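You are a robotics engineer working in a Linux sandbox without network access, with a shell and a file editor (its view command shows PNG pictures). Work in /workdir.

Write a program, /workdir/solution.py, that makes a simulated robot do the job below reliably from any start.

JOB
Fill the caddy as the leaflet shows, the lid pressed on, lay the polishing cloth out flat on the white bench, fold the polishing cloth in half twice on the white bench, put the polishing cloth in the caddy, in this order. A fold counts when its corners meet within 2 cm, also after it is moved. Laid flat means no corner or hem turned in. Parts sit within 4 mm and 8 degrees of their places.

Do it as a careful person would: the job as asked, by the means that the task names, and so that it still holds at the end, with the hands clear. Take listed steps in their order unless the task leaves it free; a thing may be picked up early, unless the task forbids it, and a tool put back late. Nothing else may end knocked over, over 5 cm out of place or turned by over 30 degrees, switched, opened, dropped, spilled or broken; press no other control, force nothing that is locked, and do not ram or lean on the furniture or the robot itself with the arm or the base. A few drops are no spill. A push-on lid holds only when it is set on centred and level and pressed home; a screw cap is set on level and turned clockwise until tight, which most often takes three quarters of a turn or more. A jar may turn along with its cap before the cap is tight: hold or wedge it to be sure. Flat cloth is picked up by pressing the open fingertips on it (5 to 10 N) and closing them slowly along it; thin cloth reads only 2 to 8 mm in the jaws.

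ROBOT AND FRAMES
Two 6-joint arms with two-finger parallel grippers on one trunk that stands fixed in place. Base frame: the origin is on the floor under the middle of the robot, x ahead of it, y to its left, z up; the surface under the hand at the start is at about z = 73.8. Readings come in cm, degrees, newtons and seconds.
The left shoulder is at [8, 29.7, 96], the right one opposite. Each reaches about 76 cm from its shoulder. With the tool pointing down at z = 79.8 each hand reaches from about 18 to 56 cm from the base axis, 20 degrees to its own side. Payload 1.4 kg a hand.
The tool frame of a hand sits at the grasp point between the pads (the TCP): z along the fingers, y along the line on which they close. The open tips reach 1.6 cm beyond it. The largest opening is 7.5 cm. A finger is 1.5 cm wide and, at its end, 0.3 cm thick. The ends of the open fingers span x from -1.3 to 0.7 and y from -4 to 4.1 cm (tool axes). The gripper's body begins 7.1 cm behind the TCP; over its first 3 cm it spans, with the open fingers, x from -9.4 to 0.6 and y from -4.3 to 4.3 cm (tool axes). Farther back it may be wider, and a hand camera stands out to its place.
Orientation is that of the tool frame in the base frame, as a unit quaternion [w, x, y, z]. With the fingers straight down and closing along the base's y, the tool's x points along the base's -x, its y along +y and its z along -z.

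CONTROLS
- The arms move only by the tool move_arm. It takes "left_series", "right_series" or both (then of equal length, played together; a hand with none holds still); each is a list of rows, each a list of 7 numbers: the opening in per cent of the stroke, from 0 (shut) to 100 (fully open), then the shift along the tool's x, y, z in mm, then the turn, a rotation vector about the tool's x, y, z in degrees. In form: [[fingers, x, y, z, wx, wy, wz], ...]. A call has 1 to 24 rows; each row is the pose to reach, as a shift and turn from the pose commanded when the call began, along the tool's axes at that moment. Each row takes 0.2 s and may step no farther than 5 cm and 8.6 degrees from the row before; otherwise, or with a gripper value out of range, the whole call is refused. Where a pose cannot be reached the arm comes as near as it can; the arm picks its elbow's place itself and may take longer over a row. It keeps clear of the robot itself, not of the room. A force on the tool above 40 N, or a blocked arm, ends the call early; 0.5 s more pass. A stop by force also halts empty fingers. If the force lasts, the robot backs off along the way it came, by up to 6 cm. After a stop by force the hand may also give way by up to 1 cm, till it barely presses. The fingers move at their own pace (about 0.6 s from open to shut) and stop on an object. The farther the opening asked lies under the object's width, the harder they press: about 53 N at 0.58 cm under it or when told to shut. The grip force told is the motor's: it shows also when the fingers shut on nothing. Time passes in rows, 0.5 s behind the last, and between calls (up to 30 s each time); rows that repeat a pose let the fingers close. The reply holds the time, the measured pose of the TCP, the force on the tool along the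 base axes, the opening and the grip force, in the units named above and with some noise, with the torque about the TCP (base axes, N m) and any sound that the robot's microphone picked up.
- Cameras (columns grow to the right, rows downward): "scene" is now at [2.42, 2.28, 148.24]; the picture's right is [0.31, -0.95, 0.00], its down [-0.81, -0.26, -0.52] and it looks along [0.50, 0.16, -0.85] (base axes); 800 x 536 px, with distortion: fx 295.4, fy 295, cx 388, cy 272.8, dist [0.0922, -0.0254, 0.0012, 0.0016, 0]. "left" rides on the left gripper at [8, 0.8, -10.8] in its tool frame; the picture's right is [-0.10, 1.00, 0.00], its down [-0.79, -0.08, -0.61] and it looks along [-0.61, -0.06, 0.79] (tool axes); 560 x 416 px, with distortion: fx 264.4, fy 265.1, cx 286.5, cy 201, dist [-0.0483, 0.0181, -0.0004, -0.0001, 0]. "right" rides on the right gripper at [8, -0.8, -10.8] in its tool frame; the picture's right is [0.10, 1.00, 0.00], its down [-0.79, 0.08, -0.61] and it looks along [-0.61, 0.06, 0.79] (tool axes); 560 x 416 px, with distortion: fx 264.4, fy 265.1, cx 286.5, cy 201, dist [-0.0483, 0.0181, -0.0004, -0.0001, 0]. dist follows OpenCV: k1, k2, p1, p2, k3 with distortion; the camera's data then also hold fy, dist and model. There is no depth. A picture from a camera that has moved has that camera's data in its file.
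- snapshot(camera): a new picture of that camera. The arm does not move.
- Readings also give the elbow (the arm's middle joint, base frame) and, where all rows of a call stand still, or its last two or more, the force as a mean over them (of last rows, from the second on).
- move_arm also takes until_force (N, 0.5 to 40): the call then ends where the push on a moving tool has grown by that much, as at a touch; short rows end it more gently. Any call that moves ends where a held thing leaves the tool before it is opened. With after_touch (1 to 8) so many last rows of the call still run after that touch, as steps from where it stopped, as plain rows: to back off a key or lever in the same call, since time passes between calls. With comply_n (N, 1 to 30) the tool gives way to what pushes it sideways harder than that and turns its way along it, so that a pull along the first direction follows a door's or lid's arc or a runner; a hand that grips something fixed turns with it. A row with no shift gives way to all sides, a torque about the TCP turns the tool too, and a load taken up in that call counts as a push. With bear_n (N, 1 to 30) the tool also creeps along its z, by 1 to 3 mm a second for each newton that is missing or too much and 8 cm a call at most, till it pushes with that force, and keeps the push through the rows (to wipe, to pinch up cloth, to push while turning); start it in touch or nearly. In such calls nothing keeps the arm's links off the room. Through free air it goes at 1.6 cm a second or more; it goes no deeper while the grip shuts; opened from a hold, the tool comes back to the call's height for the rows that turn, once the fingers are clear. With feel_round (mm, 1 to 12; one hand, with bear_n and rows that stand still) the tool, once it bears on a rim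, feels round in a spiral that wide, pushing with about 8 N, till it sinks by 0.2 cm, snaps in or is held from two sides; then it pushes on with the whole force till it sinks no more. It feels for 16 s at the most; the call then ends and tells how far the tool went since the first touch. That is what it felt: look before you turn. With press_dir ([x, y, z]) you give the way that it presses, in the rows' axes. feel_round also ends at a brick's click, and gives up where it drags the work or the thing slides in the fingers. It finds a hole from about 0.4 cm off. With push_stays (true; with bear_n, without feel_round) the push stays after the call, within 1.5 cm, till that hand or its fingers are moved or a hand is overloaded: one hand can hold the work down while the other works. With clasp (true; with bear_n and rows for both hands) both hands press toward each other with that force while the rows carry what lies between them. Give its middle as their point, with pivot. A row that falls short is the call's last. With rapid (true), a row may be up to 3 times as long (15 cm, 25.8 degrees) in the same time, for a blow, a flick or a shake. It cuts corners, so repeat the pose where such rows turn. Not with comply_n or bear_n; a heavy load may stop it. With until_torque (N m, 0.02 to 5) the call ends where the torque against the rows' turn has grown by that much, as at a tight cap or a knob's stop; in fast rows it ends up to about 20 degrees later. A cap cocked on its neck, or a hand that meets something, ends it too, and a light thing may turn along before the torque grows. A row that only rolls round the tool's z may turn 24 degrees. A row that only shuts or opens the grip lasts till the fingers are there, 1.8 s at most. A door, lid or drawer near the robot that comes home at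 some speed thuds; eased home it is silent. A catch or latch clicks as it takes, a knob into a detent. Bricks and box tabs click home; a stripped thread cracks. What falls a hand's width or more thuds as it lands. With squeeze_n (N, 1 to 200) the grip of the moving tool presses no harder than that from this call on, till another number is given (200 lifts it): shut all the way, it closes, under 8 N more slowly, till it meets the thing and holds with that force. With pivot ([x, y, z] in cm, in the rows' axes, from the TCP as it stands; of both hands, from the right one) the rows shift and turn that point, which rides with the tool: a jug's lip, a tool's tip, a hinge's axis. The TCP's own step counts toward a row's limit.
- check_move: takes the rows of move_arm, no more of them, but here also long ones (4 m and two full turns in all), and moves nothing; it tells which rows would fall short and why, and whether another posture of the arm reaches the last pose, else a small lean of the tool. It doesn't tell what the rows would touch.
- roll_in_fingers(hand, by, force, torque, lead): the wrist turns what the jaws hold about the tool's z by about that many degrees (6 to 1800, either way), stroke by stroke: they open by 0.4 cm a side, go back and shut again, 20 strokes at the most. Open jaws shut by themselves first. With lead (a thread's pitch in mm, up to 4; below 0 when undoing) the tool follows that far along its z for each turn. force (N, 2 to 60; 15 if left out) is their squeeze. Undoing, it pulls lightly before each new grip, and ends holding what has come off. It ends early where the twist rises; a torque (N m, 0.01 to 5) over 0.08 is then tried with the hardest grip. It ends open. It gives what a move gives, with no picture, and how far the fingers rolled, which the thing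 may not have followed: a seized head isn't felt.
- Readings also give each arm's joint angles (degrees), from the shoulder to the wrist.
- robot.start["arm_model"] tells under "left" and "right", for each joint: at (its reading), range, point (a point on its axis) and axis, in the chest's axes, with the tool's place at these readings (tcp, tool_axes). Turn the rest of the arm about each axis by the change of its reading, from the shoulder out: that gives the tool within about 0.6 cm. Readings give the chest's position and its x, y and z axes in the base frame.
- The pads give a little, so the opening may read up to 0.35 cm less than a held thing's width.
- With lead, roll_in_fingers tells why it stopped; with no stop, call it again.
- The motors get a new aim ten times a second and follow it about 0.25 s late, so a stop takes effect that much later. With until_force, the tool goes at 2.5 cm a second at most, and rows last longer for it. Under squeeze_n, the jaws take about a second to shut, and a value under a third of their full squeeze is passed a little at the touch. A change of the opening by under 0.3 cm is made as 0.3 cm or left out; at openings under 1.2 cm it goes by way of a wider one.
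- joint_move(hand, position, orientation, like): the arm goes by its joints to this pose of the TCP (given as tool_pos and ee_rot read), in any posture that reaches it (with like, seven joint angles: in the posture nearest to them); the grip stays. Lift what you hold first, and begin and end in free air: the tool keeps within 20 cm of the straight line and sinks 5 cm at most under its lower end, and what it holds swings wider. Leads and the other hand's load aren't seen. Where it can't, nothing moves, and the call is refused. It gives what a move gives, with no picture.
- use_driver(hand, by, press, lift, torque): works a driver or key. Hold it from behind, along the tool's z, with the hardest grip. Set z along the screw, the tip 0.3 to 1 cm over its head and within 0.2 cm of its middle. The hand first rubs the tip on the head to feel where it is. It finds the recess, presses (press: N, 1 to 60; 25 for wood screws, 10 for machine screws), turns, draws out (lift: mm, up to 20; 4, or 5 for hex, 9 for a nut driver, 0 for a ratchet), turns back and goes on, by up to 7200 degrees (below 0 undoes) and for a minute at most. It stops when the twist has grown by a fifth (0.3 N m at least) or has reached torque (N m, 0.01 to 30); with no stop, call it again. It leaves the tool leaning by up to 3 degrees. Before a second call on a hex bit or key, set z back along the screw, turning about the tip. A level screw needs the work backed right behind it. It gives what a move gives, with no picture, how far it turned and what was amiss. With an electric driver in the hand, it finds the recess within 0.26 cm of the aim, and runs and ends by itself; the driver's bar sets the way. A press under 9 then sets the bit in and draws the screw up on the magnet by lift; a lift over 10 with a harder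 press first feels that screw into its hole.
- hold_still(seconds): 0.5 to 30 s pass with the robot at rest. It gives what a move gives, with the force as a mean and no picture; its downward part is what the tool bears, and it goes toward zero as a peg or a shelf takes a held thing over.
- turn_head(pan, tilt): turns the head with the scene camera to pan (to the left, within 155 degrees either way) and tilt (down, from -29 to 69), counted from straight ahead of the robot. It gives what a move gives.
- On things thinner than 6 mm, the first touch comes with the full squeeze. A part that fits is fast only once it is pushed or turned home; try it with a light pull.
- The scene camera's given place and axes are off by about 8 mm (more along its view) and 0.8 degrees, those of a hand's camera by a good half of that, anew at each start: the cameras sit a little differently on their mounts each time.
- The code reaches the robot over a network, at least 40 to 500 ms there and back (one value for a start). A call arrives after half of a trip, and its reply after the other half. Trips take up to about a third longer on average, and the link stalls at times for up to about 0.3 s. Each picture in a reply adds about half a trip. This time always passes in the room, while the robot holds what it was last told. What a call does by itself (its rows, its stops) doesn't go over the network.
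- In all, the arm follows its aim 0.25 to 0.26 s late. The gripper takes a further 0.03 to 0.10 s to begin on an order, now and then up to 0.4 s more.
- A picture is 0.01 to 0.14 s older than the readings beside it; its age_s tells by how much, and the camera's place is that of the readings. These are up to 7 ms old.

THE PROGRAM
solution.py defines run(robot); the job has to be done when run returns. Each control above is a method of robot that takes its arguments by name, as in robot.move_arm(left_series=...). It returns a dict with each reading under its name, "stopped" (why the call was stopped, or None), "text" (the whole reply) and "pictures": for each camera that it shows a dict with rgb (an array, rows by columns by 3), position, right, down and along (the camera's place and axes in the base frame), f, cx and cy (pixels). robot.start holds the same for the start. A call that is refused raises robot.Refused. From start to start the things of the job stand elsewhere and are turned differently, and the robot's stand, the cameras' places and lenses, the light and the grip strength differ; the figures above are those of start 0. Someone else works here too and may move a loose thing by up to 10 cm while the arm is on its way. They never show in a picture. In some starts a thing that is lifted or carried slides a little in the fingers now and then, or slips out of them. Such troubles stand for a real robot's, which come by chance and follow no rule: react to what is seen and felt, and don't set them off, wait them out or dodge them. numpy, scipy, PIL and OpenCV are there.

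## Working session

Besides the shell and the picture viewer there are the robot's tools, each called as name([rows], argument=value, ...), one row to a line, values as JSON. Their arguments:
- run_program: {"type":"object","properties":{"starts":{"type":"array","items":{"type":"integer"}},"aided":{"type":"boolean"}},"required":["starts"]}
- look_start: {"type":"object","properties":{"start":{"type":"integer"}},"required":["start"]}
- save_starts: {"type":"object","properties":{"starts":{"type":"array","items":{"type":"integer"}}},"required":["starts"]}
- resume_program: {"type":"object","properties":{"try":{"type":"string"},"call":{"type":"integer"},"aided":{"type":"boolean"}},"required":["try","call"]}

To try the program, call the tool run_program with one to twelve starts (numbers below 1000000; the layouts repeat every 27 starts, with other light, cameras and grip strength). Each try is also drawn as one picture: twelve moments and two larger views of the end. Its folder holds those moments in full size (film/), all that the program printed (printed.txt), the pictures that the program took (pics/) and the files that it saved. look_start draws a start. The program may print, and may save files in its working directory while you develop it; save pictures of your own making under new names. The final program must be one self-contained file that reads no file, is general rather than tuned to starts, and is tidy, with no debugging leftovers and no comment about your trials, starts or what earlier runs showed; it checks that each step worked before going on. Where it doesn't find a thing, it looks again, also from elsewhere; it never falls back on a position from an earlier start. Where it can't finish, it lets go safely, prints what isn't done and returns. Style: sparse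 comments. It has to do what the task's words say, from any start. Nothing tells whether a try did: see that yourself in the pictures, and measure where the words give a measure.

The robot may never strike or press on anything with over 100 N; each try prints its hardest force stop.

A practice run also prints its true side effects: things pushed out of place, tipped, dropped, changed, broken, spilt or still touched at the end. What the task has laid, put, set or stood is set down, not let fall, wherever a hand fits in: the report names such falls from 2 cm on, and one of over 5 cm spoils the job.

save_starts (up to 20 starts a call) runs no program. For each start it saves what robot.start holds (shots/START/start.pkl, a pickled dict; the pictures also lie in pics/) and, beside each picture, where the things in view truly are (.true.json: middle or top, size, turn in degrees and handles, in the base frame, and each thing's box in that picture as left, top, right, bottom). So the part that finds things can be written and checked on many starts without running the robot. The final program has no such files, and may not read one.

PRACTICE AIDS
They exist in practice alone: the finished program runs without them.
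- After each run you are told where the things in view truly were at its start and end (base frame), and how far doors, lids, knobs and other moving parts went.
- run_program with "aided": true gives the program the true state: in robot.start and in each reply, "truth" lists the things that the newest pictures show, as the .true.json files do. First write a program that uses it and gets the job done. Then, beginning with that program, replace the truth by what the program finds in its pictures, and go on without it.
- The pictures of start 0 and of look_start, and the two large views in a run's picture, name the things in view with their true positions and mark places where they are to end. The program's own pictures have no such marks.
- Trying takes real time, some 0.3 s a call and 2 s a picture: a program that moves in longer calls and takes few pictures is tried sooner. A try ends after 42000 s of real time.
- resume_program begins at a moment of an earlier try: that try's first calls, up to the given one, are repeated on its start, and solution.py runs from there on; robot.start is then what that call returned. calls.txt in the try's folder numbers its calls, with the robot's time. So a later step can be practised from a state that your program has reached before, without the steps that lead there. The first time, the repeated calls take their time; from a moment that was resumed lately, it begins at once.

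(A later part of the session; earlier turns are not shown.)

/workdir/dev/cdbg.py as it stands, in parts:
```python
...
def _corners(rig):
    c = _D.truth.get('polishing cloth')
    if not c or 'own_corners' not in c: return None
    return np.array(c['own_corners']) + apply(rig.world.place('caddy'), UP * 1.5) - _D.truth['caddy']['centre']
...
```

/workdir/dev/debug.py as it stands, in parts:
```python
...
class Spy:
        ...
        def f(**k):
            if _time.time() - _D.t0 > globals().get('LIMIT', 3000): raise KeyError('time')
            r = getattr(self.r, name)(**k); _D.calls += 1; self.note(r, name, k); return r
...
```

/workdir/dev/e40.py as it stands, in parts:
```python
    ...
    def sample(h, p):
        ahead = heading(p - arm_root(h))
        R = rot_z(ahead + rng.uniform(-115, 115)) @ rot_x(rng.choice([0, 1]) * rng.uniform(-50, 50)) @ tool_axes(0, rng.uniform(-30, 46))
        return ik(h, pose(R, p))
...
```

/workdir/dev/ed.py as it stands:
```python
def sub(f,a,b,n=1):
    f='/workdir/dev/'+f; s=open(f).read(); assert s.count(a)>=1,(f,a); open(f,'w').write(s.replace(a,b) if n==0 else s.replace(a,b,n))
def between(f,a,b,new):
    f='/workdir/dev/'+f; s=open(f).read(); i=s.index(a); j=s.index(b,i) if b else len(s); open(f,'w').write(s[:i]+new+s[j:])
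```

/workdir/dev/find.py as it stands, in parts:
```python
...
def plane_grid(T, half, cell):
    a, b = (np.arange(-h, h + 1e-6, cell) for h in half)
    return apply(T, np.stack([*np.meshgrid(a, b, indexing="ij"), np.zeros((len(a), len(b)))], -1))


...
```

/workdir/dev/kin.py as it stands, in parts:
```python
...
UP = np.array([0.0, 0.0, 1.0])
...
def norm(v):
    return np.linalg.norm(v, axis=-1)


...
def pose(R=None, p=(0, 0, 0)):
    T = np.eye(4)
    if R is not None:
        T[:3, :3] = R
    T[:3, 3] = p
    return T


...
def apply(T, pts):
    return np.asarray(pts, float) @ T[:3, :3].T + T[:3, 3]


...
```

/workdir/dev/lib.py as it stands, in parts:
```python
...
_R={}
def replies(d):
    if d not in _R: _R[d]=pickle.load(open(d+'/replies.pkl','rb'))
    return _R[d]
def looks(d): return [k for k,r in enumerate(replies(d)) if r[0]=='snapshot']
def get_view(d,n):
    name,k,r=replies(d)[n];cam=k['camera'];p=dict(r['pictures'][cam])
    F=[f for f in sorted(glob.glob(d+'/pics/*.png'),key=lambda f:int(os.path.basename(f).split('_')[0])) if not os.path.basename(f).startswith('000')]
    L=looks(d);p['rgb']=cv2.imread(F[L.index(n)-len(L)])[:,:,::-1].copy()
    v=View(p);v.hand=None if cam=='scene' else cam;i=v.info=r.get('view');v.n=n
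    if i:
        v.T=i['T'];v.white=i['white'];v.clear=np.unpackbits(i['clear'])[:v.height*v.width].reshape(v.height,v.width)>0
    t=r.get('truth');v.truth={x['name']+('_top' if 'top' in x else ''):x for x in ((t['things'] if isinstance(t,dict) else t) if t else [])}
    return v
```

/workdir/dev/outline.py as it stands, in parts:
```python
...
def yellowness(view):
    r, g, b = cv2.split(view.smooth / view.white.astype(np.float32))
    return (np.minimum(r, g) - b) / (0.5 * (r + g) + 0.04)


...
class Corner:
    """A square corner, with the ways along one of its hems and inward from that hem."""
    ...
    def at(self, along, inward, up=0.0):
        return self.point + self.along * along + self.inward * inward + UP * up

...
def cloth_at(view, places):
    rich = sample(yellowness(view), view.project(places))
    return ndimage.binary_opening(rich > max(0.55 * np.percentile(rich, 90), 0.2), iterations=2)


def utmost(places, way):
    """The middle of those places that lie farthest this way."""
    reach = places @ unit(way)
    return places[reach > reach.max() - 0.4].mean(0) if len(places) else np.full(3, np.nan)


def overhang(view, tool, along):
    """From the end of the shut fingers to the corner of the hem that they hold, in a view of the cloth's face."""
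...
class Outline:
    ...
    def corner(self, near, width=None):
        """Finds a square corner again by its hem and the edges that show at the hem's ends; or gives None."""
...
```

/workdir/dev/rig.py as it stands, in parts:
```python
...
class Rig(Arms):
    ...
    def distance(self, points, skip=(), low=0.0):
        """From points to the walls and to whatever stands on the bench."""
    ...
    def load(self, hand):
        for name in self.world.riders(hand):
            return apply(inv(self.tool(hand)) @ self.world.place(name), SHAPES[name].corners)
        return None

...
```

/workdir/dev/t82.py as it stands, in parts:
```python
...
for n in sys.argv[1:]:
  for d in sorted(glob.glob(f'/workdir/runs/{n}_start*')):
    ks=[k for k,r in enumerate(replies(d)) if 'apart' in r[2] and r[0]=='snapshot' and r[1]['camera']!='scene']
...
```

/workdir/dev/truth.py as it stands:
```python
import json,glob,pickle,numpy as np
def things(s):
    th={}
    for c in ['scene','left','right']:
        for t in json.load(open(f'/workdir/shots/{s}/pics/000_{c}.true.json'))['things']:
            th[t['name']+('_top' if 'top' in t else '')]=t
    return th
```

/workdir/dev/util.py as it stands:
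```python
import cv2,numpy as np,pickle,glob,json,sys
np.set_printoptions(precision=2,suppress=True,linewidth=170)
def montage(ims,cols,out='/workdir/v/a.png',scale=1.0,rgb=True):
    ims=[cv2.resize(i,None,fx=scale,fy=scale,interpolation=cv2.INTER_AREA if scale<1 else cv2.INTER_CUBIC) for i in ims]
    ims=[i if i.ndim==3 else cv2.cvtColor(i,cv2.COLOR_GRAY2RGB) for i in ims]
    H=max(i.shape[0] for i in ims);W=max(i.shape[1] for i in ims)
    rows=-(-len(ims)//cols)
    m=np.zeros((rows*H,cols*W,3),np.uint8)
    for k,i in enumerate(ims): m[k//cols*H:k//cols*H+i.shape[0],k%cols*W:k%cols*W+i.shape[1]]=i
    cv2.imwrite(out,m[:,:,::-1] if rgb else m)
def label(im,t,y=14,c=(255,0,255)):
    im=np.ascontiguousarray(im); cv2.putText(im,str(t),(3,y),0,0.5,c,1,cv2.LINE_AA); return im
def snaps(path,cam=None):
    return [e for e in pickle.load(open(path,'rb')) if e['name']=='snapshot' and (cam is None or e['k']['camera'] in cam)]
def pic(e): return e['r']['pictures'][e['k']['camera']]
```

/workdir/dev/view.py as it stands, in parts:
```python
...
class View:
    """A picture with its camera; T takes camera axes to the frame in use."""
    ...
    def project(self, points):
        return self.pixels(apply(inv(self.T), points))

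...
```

```bash
cd /workdir/dev && cat > t89.py <<'E'
# collect the second folds: views and outcome
from lib import *
import lib
def corners(d,k):
    t=replies(d)[k][2].get('truth');t={x['name']+('_top' if 'top' in x else ''):x for x in ((t['things'] if isinstance(t,dict) else t) if t else [])}
    c=t.get('polishing cloth');return np.array(c['own_corners']) if c and 'own_corners' in c else None
G=[]
for n in sys.argv[1:]:
  for d in sorted(glob.glob(f'/workdir/runs/{n}_start*')):
    g=None;mine=[]
    for k,r in enumerate(replies(d)):
        s=r[2].get('side')
        if not s: continue
        kind=int(s['fingers'])
        if g is None or k>g['last']+25: g=dict(id='%s:%d'%(d[-3:],k),views={});mine.append(g)
        v=get_view(d,k);p=dict(r[2]['pictures'][r[1]['camera']]);p['rgb']=v.rgb;g['last']=k
        raw=corners(d,k)
        if raw is not None: g['delta']=(s['P']-raw)[0]
        g['views'][kind]=dict(pic=p,T=v.T,white=v.white,clear=v.clear,cam=v.hand,tool=v.info['tools'][s['hand']],**s)
    for g in mine:
        ks=[k for k in looks(d) if k>g['last'] and replies(d)[k][1]['camera']=='scene' and corners(d,k) is not None]
        if ks and 'delta' in g: g['end']=corners(d,ks[0])+g['delta'];G.append(g)
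    lib._R.clear()
pickle.dump(G,open('/workdir/dev/W.pkl','wb'));print(len(G),[(g['id'],''.join(map(str,g['views']))) for g in G])
E
python t89.py 133 134 135
cat > t90.py <<'E'
from lib import *
import lib
np.set_printoptions(precision=1,suppress=True,linewidth=220,formatter={'float':lambda x:'%.1f'%x})
G=pickle.load(open('/workdir/dev/W.pkl','rb'));F=[];lib.dbg=lambda k,*a:F.append(a[1]) if k=='fingers' else 0
for g in G:
    for s in g['views'].values():
        v=s['v']=View(s['pic']);v.T,v.white,v.clear,v.hand=s['T'],s['white'],s['clear'],s['cam'];s['C']=Corner(*s['c']);s['A']=np.array([s['C'].along,s['C'].inward,UP])
G=[g for g in G if 0 in g['views'] and 1 in g['views']]
for g in G:
    h,m=g['views'][1],g['views'][0];top=np.argsort(norm(h['P']-h['C'].point))[:2];low=[k for k in range(4) if k not in top]
    tip=apply(h['tool'],[0,0,1.4]);g['Hf']=(h['P'][top]-tip)@h['A'].T;g['Hw']=(h['P'][top]-h['C'].point)@h['A'].T;g['M']=(m['P'][low]-m['C'].point)@m['A'].T
    E=(g['end']-m['C'].point)@m['A'].T;g['ET'],g['EL']=E[top],E[low];g['e']=E[top].mean(0)-E[low].mean(0);g['xy']=spatial.distance.pdist(E[:,:2]).max()
    g['over']=h['A']@overhang(h['v'],h['tool'],h['C'].along);g['fing']=F[-1];g['tip']=h['A']@(tip-h['C'].point)
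    c=m['C'];places=plane_grid(pose(p=c.at(.5,.5,.5)),(4,4),.1);g['mate']=m['A']@(utmost(places[cloth_at(m['v'],places)],-c.along-.6*c.inward)-c.point)
    if __name__=='__main__': print('%9s'%g['id'],h['hand'][0],'tip %.1f'%g['tip'][0],'e',g['e'][:2],'xy %.1f'%g['xy'],'| Hw',g['Hw'][:,0],'z',g['Hf'][:,2],'ov',g['over'][[0,2]],'f',g['fing'],'| M',g['M'][:,0],g['M'][:,1],'z%.1f'%g['M'][:,2].max(),'m',g['mate'][:2],'| ET',g['ET'][:,0],'EL',g['EL'][:,0])
E
python t90.py
```

```text
22 [('202:28', '10'), ('202:348', '10'), ('216:457', '1023'), ('216:886', '1023'), ('217:431', '1023'), ('217:809', '1023'), ('217:1106', '1023'), ('218:486', '10'), ('218:790', '10'), ('218:1197', '10'), ('219:754', '1023'), ('221:432', '1023'), ('221:754', '1023'), ('222:410', '1023'), ('222:1035', '1023'), ('223:527', '1023'), ('223:1066', '1023'), ('224:545', '1023'), ('224:911', '1023'), ('225:507', '1023'), ('225:882', '1023'), ('227:635', '1023')]
   202:28 l tip 3.3 e [-0.6 -0.4] xy 2.0 | Hw [-0.9 -0.5] z [1.1 1.4] ov [-3.0 0.8] f [-0.9 0.7] | M [1.5 1.6] [-0.0 1.4] z1.5 m [1.2 1.0] | ET [-0.6 -0.0] EL [1.0 -0.4]
  202:348 l tip 3.6 e [1.7 -1.3] xy 3.1 | Hw [0.5 1.9] z [1.3 1.3] ov [-2.2 0.9] f [-0.7 0.8] | M [-0.3 0.5] [1.6 0.3] z1.3 m [0.7 1.4] | ET [0.6 2.0] EL [-0.6 -0.1]
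  216:457 l tip 3.5 e [-0.5 1.9] xy 2.6 | Hw [0.7 1.0] z [-2.1 -0.3] ov [-4.0 -0.3] f [0.6 0.6] | M [0.8 0.7] [-0.9 -0.9] z1.0 m [0.5 -0.4] | ET [-0.2 0.4] EL [0.7 0.5]
  216:886 l tip 3.4 e [-1.2 0.9] xy 1.7 | Hw [0.7 0.6] z [0.3 0.6] ov [-4.4 0.5] f [0.7 0.2] | M [1.2 1.4] [-0.7 -0.5] z1.2 m [1.4 -0.1] | ET [-0.0 -0.0] EL [1.0 1.3]
  217:431 l tip 3.2 e [0.7 0.1] xy 1.0 | Hw [0.5 0.5] z [0.4 1.2] ov [-2.4 0.8] f [-0.4 0.8] | M [0.6 0.6] [-0.2 -0.2] z1.1 m [1.0 0.4] | ET [0.8 1.0] EL [0.4 0.1]
  217:809 l tip 3.3 e [0.0 0.9] xy 1.3 | Hw [0.7 -0.2] z [-0.2 -0.1] ov [-3.2 -0.5] f [-0.3 0.8] | M [0.7 0.2] [-0.3 0.3] z1.5 m [0.8 0.6] | ET [0.6 0.1] EL [0.6 0.0]
 217:1106 l tip 3.3 e [0.8 0.1] xy 1.4 | Hw [0.5 0.3] z [0.0 1.0] ov [-2.5 0.8] f [-0.3 0.9] | M [0.9 -0.1] [-0.7 -0.0] z0.5 m [0.4 0.5] | ET [1.0 0.8] EL [0.5 -0.3]
  218:486 r tip 3.5 e [-1.0 -0.5] xy 2.1 | Hw [1.2 0.2] z [0.7 1.4] ov [-3.4 1.1] f [-0.1 0.7] | M [1.9 2.4] [-0.3 0.2] z0.6 m [2.0 0.6] | ET [1.4 0.7] EL [1.7 2.4]
  218:790 r tip 3.4 e [-1.1 0.2] xy 2.0 | Hw [1.4 0.9] z [0.4 1.3] ov [-2.2 0.2] f [0.1 0.3] | M [2.8 1.7] [0.3 -0.5] z0.6 m [2.1 0.0] | ET [1.3 0.5] EL [2.5 1.5]
 218:1197 r tip 3.2 e [1.9 -0.5] xy 2.4 | Hw [0.4 2.6] z [-0.1 1.1] ov [-2.7 -0.1] f [-0.0 0.4] | M [1.1 1.2] [0.8 0.6] z0.7 m [1.6 0.9] | ET [2.6 3.2] EL [0.9 1.1]
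  219:754 l tip 3.5 e [0.6 0.7] xy 2.3 | Hw [0.1 0.5] z [0.7 0.9] ov [-4.4 2.1] f [1.1 -1.4] | M [1.0 0.9] [0.0 0.6] z0.9 m [1.2 0.9] | ET [0.4 2.2] EL [0.7 0.6]
  221:432 l tip 3.4 e [0.9 -0.7] xy 1.7 | Hw [0.7 1.2] z [1.3 1.4] ov [-2.5 1.3] f [-0.5 0.5] | M [0.5 0.0] [-0.1 0.8] z0.7 m [0.5 0.7] | ET [1.0 1.0] EL [0.3 -0.2]
  221:754 l tip 3.5 e [1.8 -1.1] xy 3.1 | Hw [2.6 1.7] z [0.2 2.3] ov [-1.7 2.2] f [-0.2 0.7] | M [0.1 0.4] [0.9 1.1] z0.8 m [0.6 1.1] | ET [2.6 1.5] EL [0.2 0.2]
  222:410 l tip 3.3 e [-0.5 -0.9] xy 1.5 | Hw [0.3 0.3] z [0.8 1.0] ov [-3.5 0.6] f [-0.0 0.4] | M [0.8 2.3] [0.6 0.2] z1.6 m [1.0 1.0] | ET [-0.4 0.0] EL [-0.3 1.0]
 222:1035 l tip 3.3 e [2.1 -0.7] xy 2.7 | Hw [2.1 2.9] z [1.2 1.5] ov [-1.7 1.1] f [-0.2 0.3] | M [2.6 2.0] [0.2 -0.0] z1.7 m [1.9 0.5] | ET [2.5 2.6] EL [0.9 0.1]
  223:527 l tip 3.5 e [1.1 -1.1] xy 2.3 | Hw [1.6 -0.1] z [-0.5 2.0] ov [-2.8 1.9] f [-0.9 1.1] | M [1.1 0.1] [0.2 0.3] z1.2 m [0.4 1.0] | ET [1.9 1.2] EL [1.0 -0.1]
 223:1066 l tip 3.4 e [1.2 0.7] xy 3.4 | Hw [-1.1 1.5] z [0.0 0.9] ov [-3.7 -0.1] f [-0.7 1.0] | M [-0.4 -0.3] [0.7 0.5] z0.8 m [-0.2 0.9] | ET [-0.8 2.4] EL [-0.5 -0.4]
  224:545 l tip 3.3 e [0.9 0.4] xy 1.6 | Hw [-0.1 0.2] z [-0.3 1.1] ov [-2.9 1.3] f [0.1 1.2] | M [-0.3 0.5] [0.5 0.0] z1.3 m [0.3 0.9] | ET [0.8 0.8] EL [-0.4 0.2]
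  224:911 l tip 3.5 e [0.9 -1.2] xy 2.1 | Hw [1.9 0.5] z [-1.0 1.6] ov [-3.1 2.0] f [0.3 1.0] | M [0.2 0.0] [0.3 0.4] z-0.0 m [0.6 0.7] | ET [1.1 0.7] EL [0.1 -0.2]
  225:507 l tip 3.2 e [2.0 -0.4] xy 3.7 | Hw [-0.7 1.3] z [0.8 1.3] ov [-2.0 0.4] f [-0.7 0.6] | M [-0.1 -0.7] [0.1 0.4] z1.0 m [0.2 0.8] | ET [0.2 2.8] EL [-0.1 -0.8]
  225:882 l tip 3.3 e [-0.4 0.2] xy 2.2 | Hw [-0.2 -2.2] z [0.9 1.6] ov [-3.6 0.9] f [-1.0 0.6] | M [0.6 0.3] [0.7 1.6] z0.4 m [1.4 1.2] | ET [1.2 -1.0] EL [0.6 0.3]
  227:635 l tip 3.4 e [0.5 1.1] xy 1.5 | Hw [0.4 2.4] z [-0.1 0.8] ov [-3.9 -0.3] f [-0.1 0.6] | M [3.7 2.2] [-0.3 -0.0] z1.7 m [1.9 0.7] | ET [2.6 2.7] EL [2.4 1.9]
```

```bash
cd /workdir/dev && cat > t91.py <<'E'
from t90 import *
np.set_printoptions(formatter={'float':lambda x:'%.2f'%x})
A=lambda k:np.array([g[k] for g in G]);e=A('e');ov,f,tip,m=A('over'),A('fing'),A('tip'),A('mate')
world=ov[:,0]+np.clip(f[:,0],-.7,.7)+tip[:,0];fing=ov[:,0]+3.2;z=ov[:,2]
def fit(y,*X):
    X=np.c_[np.ones(len(y)),np.array(X).T] if X else np.ones((len(y),1));w=np.linalg.lstsq(X,y,rcond=None)[0];h=np.diag(X@np.linalg.pinv(X));r=(y-X@w)/(1-h);return w,r.std(),y-r
def spread(d):
    s=np.array([spatial.distance.pdist(np.vstack([g['ET'][:,:2]-k,g['EL'][:,:2]])).max() for g,k in zip(G,d)]);return 'mean %.2f <1.8: %d/%d'%(s.mean(),(s<1.8).sum(),len(s))
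if __name__=='__main__':
  print('none',spread(0*e[:,:2]),'ideal',spread(e[:,:2]),'ideal along',spread(e[:,:2]*[1,0]))
  y=fit(e[:,1],z,m[:,1]);print('inward',y[:2],fit(e[:,1],z)[:2],fit(e[:,1],m[:,1])[:2],fit(e[:,1])[:2],'true',fit(e[:,1],A('Hf')[:,:,2].mean(1),A('M')[:,:,1].mean(1))[:2])
  for n,X in dict(none=(),world=(world,),fing=(fing,),wm=(world,m[:,0]),fm=(fing,m[:,0]),wfm=(world,fing,m[:,0]),true=(A('Hw')[:,:,0].mean(1),A('M')[:,:,0].mean(1))).items():
    x=fit(e[:,0],*X);print(n,x[0],'%.2f'%x[1],spread(np.c_[x[2],0*y[2]]),spread(np.c_[x[2],y[2]]))
E
python t91.py
```

```text
none mean 2.16 <1.8: 8/22 ideal mean 1.48 <1.8: 16/22 ideal along mean 1.73 <1.8: 12/22
inward (array([0.90, -0.45, -0.86]), np.float64(0.7019973557954835)) (array([0.44, -0.63]), np.float64(0.7681675072683545)) (array([0.77, -1.18]), np.float64(0.7445057725710559)) (array([-0.07]), np.float64(0.8845245154047692)) true (array([0.55, -0.72, -0.48]), np.float64(0.6721709969084791))
none [0.54] 1.08 mean 2.17 <1.8: 6/22 mean 2.09 <1.8: 7/22
world [0.40 0.65] 1.05 mean 2.11 <1.8: 8/22 mean 2.03 <1.8: 10/22
fing [0.39 0.76] 0.93 mean 2.05 <1.8: 10/22 mean 1.96 <1.8: 11/22
wm [1.09 0.69 -0.71] 1.00 mean 2.11 <1.8: 7/22 mean 2.04 <1.8: 8/22
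fm [0.97 0.72 -0.58] 0.93 mean 2.08 <1.8: 7/22 mean 2.00 <1.8: 10/22
wfm [0.97 0.06 0.67 -0.59] 0.98 mean 2.10 <1.8: 7/22 mean 2.02 <1.8: 9/22
true [0.58 0.83 -0.71] 0.80 mean 2.01 <1.8: 7/22 mean 1.92 <1.8: 12/22
```

```bash
cd /workdir/dev && cat > t92.py <<'E'
from t90 import *
ims=[]
for g in G:
  for kind in map(int,sys.argv[1]):
    s=g['views'].get(kind)
    if not s or 3 not in g['views']: continue
    v=s['v'];c=g['views'][0]['C'];S=2.6;im=cv2.resize(v.rgb,None,fx=S,fy=S,interpolation=cv2.INTER_CUBIC)
    for p in v.project(s['P']): cv2.circle(im,tuple(((p+.5)*S).astype(int).tolist()),2,(255,0,0),-1)
    ims.append(label(cv2.getRectSubPix(im,(230,190),tuple((v.project(c.at(1.5,0,1))*S).tolist())),g['id']+' %.1f'%g['e'][0]))
montage(ims,6,scale=1)
for g in G:
    s=g['views'].get(3)
    if s:
        h=g['views'][1];top=np.argsort(norm(h['P']-h['C'].point))[:2];low=[k for k in range(4) if k not in top];L=(s['P']-s['C'].point)@s['A'].T
        print(g['id'],'down',L[top].mean(0)-L[low].mean(0),'end',g['e'])
E
python t92.py 3
```

```text
216:457 down [-0.3 2.0 1.3] end [-0.5 1.9 0.7]
216:886 down [-1.2 2.0 3.0] end [-1.2 0.9 0.5]
217:431 down [0.8 1.1 3.0] end [0.7 0.1 0.5]
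217:809 down [0.0 1.6 2.1] end [0.0 0.9 0.5]
217:1106 down [0.8 1.6 3.7] end [0.8 0.1 1.0]
219:754 down [0.3 1.9 3.0] end [0.6 0.7 1.9]
221:432 down [1.1 0.5 4.0] end [0.9 -0.7 0.2]
221:754 down [2.2 -0.2 3.3] end [1.8 -1.1 0.6]
222:410 down [-0.9 0.5 3.3] end [-0.5 -0.9 0.8]
222:1035 down [1.9 0.6 3.4] end [2.1 -0.7 0.8]
223:527 down [1.4 1.0 3.5] end [1.1 -1.1 0.2]
223:1066 down [1.5 1.2 3.0] end [1.2 0.7 0.3]
224:545 down [0.8 1.7 3.0] end [0.9 0.4 1.1]
224:911 down [1.6 1.8 3.5] end [0.9 -1.2 1.5]
225:507 down [1.8 2.1 2.8] end [2.0 -0.4 0.2]
225:882 down [-0.9 1.4 3.7] end [-0.4 0.2 1.4]
227:635 down [0.3 1.5 1.8] end [0.5 1.1 0.8]
```

View /workdir/v/a.png

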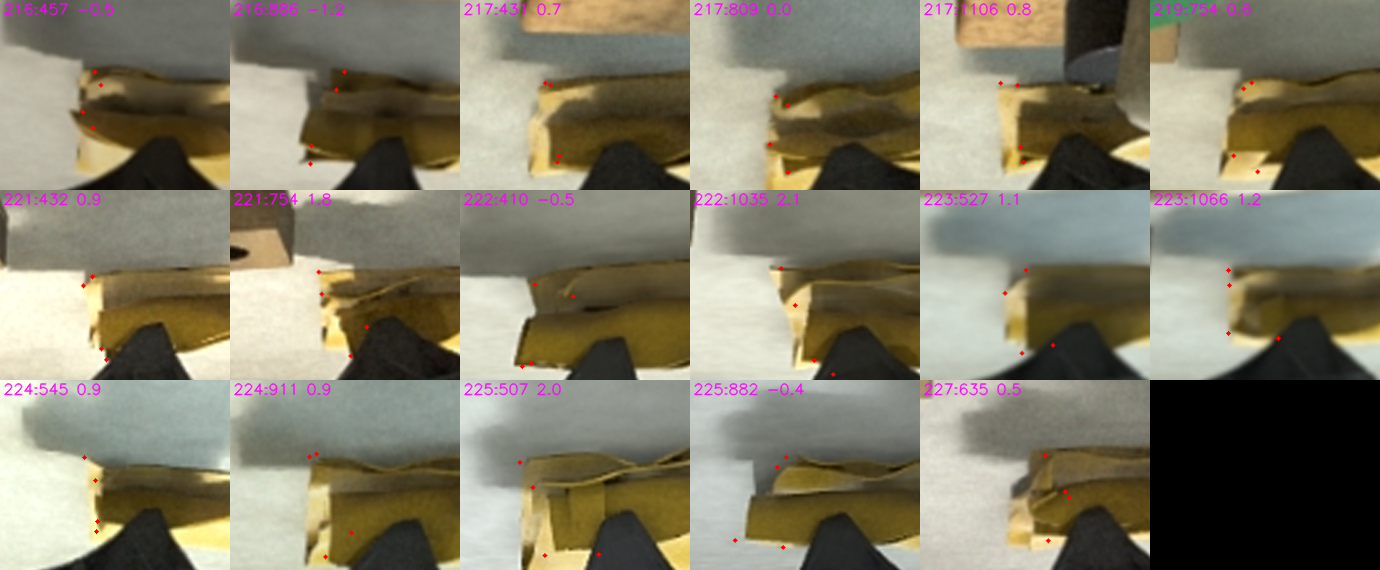

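```bash
cd /workdir/dev && cat > t93.py <<'E'
from t91 import *
def offset(view, corner, tip, D=None):
    run, rise = np.meshgrid(np.arange(-4, 7, 0.05), np.arange(-2.5, 6, 0.05))
    px = view.project(corner.at(run[..., None], 0, rise[..., None]))
    rgb, rich = sample(view.smooth / np.float32(view.white), px), sample(yellowness(view), px)
    at = np.unravel_index(norm(px - view.project(tip)).argmin(), run.shape)
    colour = np.log(rgb + 0.04)
    level = np.abs(rise - rise[at] - 0.3) < 0.4
    patch = level & (np.abs(run - run[at] - 2) < 0.7)
    under = np.median(colour[patch], 0)
    dark = (colour - under).max(2) < 0.3
    cloth = ndimage.binary_opening(rich > 0.25, iterations=3)
    edge = np.median(run[0, (np.cumsum((0.5-dark)*(run<run[at]), 1)).argmax(1)][level[:, 0]])
    low = np.percentile(rise[cloth.argmax(0), 0][cloth.any(0) & (run[0] < 3.5)], 30)
    rows = (rise[:, 0] > low + 0.4) & (rise[:, 0] < low + 1.2)
    mate = np.median(run[0, cloth.argmax(1)][rows])
    if D is not None:
        im=np.uint8(np.clip(rgb*300,0,255));im[dark&~ndimage.binary_erosion(dark)]=(255,0,0);im[cloth&~ndimage.binary_erosion(cloth)]=(0,0,255)
        im[level&(np.abs(run-edge)<.04)]=(0,255,0);im[patch&~ndimage.binary_erosion(patch)]=(255,255,255);im[rows[:,None]&(np.abs(run-mate)<.04)]=(0,255,0);cv2.circle(im,at[::-1],2,(0,255,255),-1);D.append(im[::-1].copy())
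    return edge,mate
D=[];R=[]
for g in G:
    s=g['views'].get(3)
    if s:
        x=offset(s['v'],s['C'],s['tips'],D);R.append((g['e'][0],*x));D[-1]=label(D[-1],g['id']+' %.1f %.1f'%(g['e'][0],x[0]-x[1]))
R=np.array(R);print(fit(R[:,0],R[:,1]-R[:,2])[:2],fit(R[:,0],R[:,1],R[:,2])[:2]);montage(D,6,scale=1)
E
python t93.py
```

```text
(array([0.41, 0.39]), np.float64(1.0526903697755112)) (array([0.26, 0.44, -0.09]), np.float64(1.0757857582013577))
```

View /workdir/v/a.png

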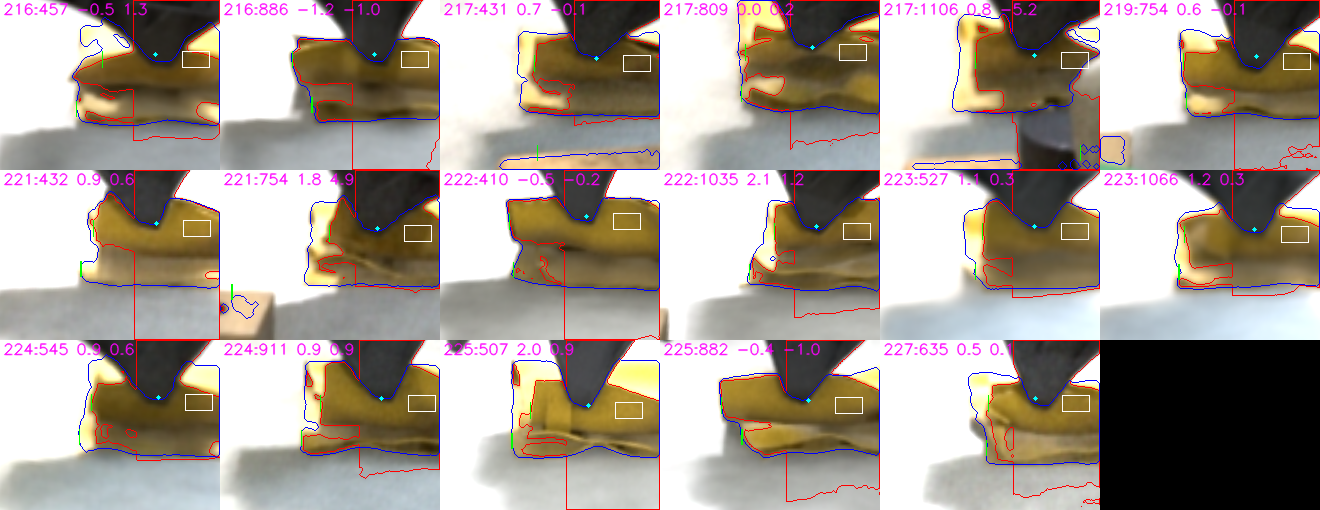

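```bash
cd /workdir/dev && python - <<'E'
from ed import *
sub('t93.py','def offset(view, corner, tip, D=None):','def offset(view, corner, tip, D=None, DZ=-.25, TH=.4, Y=.19):')
sub('t93.py','rise[at] - 0.3)','rise[at] - DZ)');sub('t93.py','.max(2) < 0.3','[..., :2].mean(2) < TH');sub('t93.py','rich > 0.25','rich > Y')
sub('t93.py','    cloth = ndimage','    dark &= (rich > 0.6 * np.median(rich[patch])) | (run > run[at] - 1.1)\n    cloth = ndimage')
open('t93.py','a').write('''
G[:]=[g for g in G if 3 in g['views']];e=A('e')
for DZ,TH,Y in itertools.product((0,-.25,-.5),(.3,.45),(.16,.2)):
    X=np.array([offset(g['views'][3]['v'],g['views'][3]['C'],g['views'][3]['tips'],None,DZ,TH,Y) for g in G]);x=fit(e[:,0],X[:,0]-X[:,1]);y=fit(e[:,1],A('over')[:,2]);print(DZ,TH,Y,x[0],'%.2f'%x[1],fit(e[:,0],*X.T)[0],spread(np.c_[x[2],0*x[2]]),spread(np.c_[x[2],y[2]]))
print(spread(0*e[:,:2]),spread(e[:,:2]),spread(e[:,:2]*[1,0]))
''')
E
python t93.py
```

```text
(array([0.61, 0.18]), np.float64(1.0582013909144468)) (array([0.21, 0.82, -0.06]), np.float64(0.8074290246490526))
0 0.3 0.16 [0.56 0.16] 1.01 [0.28 0.52 -0.08] mean 2.16 <1.8: 5/17 mean 2.03 <1.8: 7/17
0 0.3 0.2 [0.47 0.23] 1.06 [0.25 0.54 -0.07] mean 2.17 <1.8: 5/17 mean 2.04 <1.8: 7/17
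0 0.45 0.16 [0.58 0.17] 1.01 [0.32 0.58 -0.08] mean 2.16 <1.8: 5/17 mean 2.04 <1.8: 7/17
0 0.45 0.2 [0.50 0.24] 1.09 [0.29 0.59 -0.06] mean 2.18 <1.8: 5/17 mean 2.06 <1.8: 7/17
-0.25 0.3 0.16 [0.56 0.18] 1.02 [0.15 0.73 -0.07] mean 2.17 <1.8: 5/17 mean 2.04 <1.8: 7/17
-0.25 0.3 0.2 [0.44 0.29] 1.19 [0.12 0.76 -0.09] mean 2.22 <1.8: 5/17 mean 2.09 <1.8: 7/17
-0.25 0.45 0.16 [0.59 0.19] 1.02 [0.22 0.83 -0.07] mean 2.17 <1.8: 5/17 mean 2.04 <1.8: 7/17
-0.25 0.45 0.2 [0.48 0.29] 1.27 [0.19 0.86 -0.08] mean 2.25 <1.8: 5/17 mean 2.12 <1.8: 7/17
-0.5 0.3 0.16 [0.56 0.19] 1.01 [0.10 0.85 -0.05] mean 2.16 <1.8: 5/17 mean 2.04 <1.8: 7/17
-0.5 0.3 0.2 [0.42 0.33] 1.29 [0.06 0.89 -0.11] mean 2.25 <1.8: 5/17 mean 2.12 <1.8: 7/17
-0.5 0.45 0.16 [0.59 0.19] 1.02 [0.25 0.83 -0.08] mean 2.17 <1.8: 5/17 mean 2.04 <1.8: 7/17
-0.5 0.45 0.2 [0.49 0.29] 1.38 [0.22 0.85 -0.09] mean 2.29 <1.8: 5/17 mean 2.16 <1.8: 7/17
mean 2.11 <1.8: 8/17 mean 1.54 <1.8: 12/17 mean 1.82 <1.8: 9/17
```

View /workdir/v/a.png

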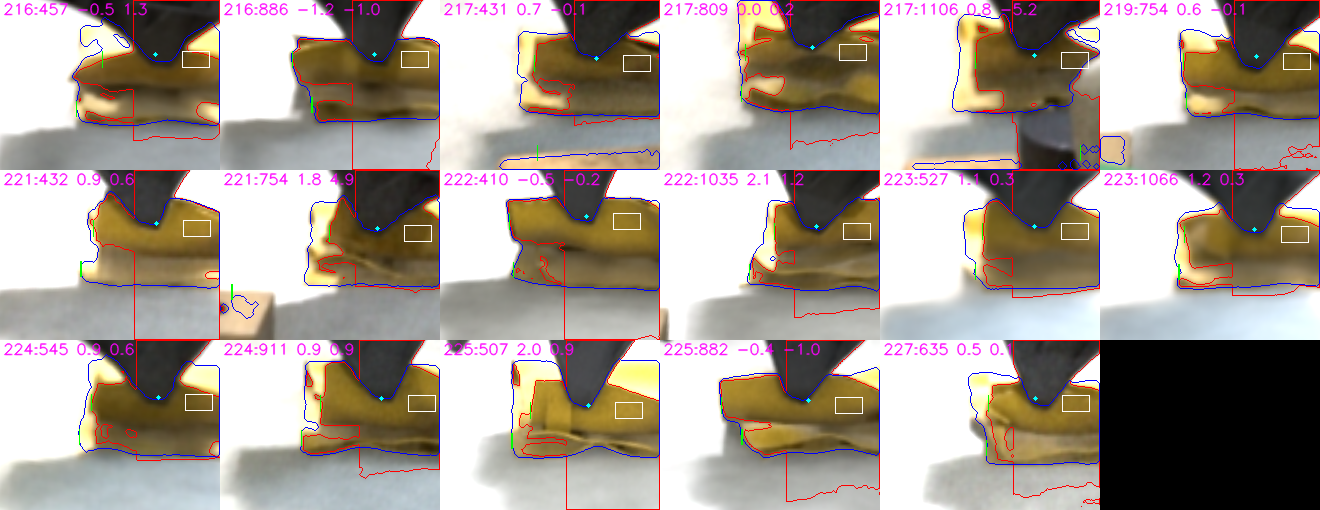

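```bash
cd /workdir/dev && cat > t93.py <<'E'
from t91 import *
def offset(view, corner, tip, D=None, DZ=-.4, TH=.4, Y=.18):
    run, rise = np.meshgrid(np.arange(-4, 7, 0.05), np.arange(-2.5, 6, 0.05))
    px = view.project(corner.at(run[..., None], 0, rise[..., None]))
    rgb, rich = sample(view.smooth / np.float32(view.white), px), sample(yellowness(view), px)
    at = np.unravel_index(norm(px - view.project(tip)).argmin(), run.shape)
    run, rise = run - run[at], rise - rise[at]
    shade = np.log(rgb[..., :2].mean(2) + 0.04)
    level = np.abs(rise - DZ) < 0.5
    patch = level & (np.abs(run - 2) < 0.7)
    blobs = ndimage.label(ndimage.binary_opening(rich > Y, iterations=3))[0]
    cloth = blobs == np.median(blobs[patch])
    dark = ndimage.binary_opening((shade < np.median(shade[patch]) + TH) & (rich > 0.6 * np.median(rich[patch])), iterations=4)
    edge = np.percentile(np.where(dark, run, -1).min(1)[level[:, 0]], 25)
    low = np.percentile(np.where(cloth, rise, 9).min(0)[np.abs(run[0] + 1.5) < 1.5], 30)
    rows = np.abs(rise[:, 0] - low - 0.8) < 0.4
    mate = np.median(np.where(cloth, run, 0).min(1)[rows])
    top = rise[dark & (run < edge + 1.2)].max(initial=-1)
    top2 = rise[dark & (np.abs(run) < 1.8)].max(initial=-1)
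    end = rise[~cloth & (np.abs(run) < 1) & (rise > -1) & (shade < np.median(shade[patch]))].min(initial=0.5)
    if D is not None:
        im=np.uint8(np.clip(rgb*300,0,255));im[dark&~ndimage.binary_erosion(dark)]=(255,0,0);im[cloth&~ndimage.binary_erosion(cloth)]=(0,0,255)
        im[level&(np.abs(run-edge)<.04)]=(0,255,0);im[rows[:,None]&(np.abs(run-mate)<.04)]=(0,255,0)
        for z in (low,top,end): im[(np.abs(rise-z)<.03)&(np.abs(run+1)<2)]=(0,255,255)
        D.append(im[::-1].copy())
    return edge,mate,top-end,top2-end,end-low,top,-low
if __name__=='__main__':
  G[:]=[g for g in G if 3 in g['views']];e=A('e');D=[]
  for DZ,TH,Y in [(-.4,.4,.18),(-.4,.3,.18),(-.4,.4,.15),(-.4,.4,.22)]:
    X=np.array([offset(g['views'][3]['v'],g['views'][3]['C'],g['views'][3]['tips'],D,DZ,TH,Y) for g in G]);x=fit(e[:,0],X[:,0]-X[:,1]);print(DZ,TH,Y,x[0],'%.2f'%x[1],fit(e[:,0],*X.T[:2])[0],spread(np.c_[x[2],0*x[2]]))
    for c in ([2],[3],[2,4],[3,4],[5],[5,6]) if len(D)<20 else ([2],):
        y=fit(e[:,1],*X.T[c]);print('   ',c,y[0],'%.2f'%y[1],spread(np.c_[x[2],y[2]]))
  montage([label(d,g['id']+' %.1f %.1f'%tuple(g['e'][:2])) for d,g in zip(D,G)],6,scale=1)
E
python t93.py
```

```text
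-0.4 0.4 0.18 [0.26 1.03] 0.66 [1.82 1.15 -0.71] mean 1.95 <1.8: 9/17
    [2] [2.06 -1.94] 0.58 mean 1.81 <1.8: 12/17
    [3] [3.40 -2.90] 0.66 mean 1.82 <1.8: 11/17
    [2, 4] [3.58 -2.02 -0.48] 0.60 mean 1.82 <1.8: 11/17
    [3, 4] [10.25 -4.05 -1.86] 0.58 mean 1.82 <1.8: 10/17
    [5] [1.57 -1.59] 0.56 mean 1.79 <1.8: 12/17
    [5, 6] [2.78 -1.71 -0.36] 0.63 mean 1.82 <1.8: 10/17
-0.4 0.3 0.18 [0.16 1.03] 0.63 [1.94 1.17 -0.65] mean 1.92 <1.8: 9/17
    [2] [1.98 -1.91] 0.58 mean 1.79 <1.8: 11/17
-0.4 0.4 0.15 [0.20 1.01] 0.65 [1.57 1.12 -0.73] mean 1.95 <1.8: 9/17
    [2] [1.91 -1.86] 0.60 mean 1.82 <1.8: 11/17
-0.4 0.4 0.22 [0.36 1.02] 0.68 [2.11 1.17 -0.66] mean 1.96 <1.8: 9/17
    [2] [1.64 -1.38] 0.82 mean 1.95 <1.8: 9/17
```

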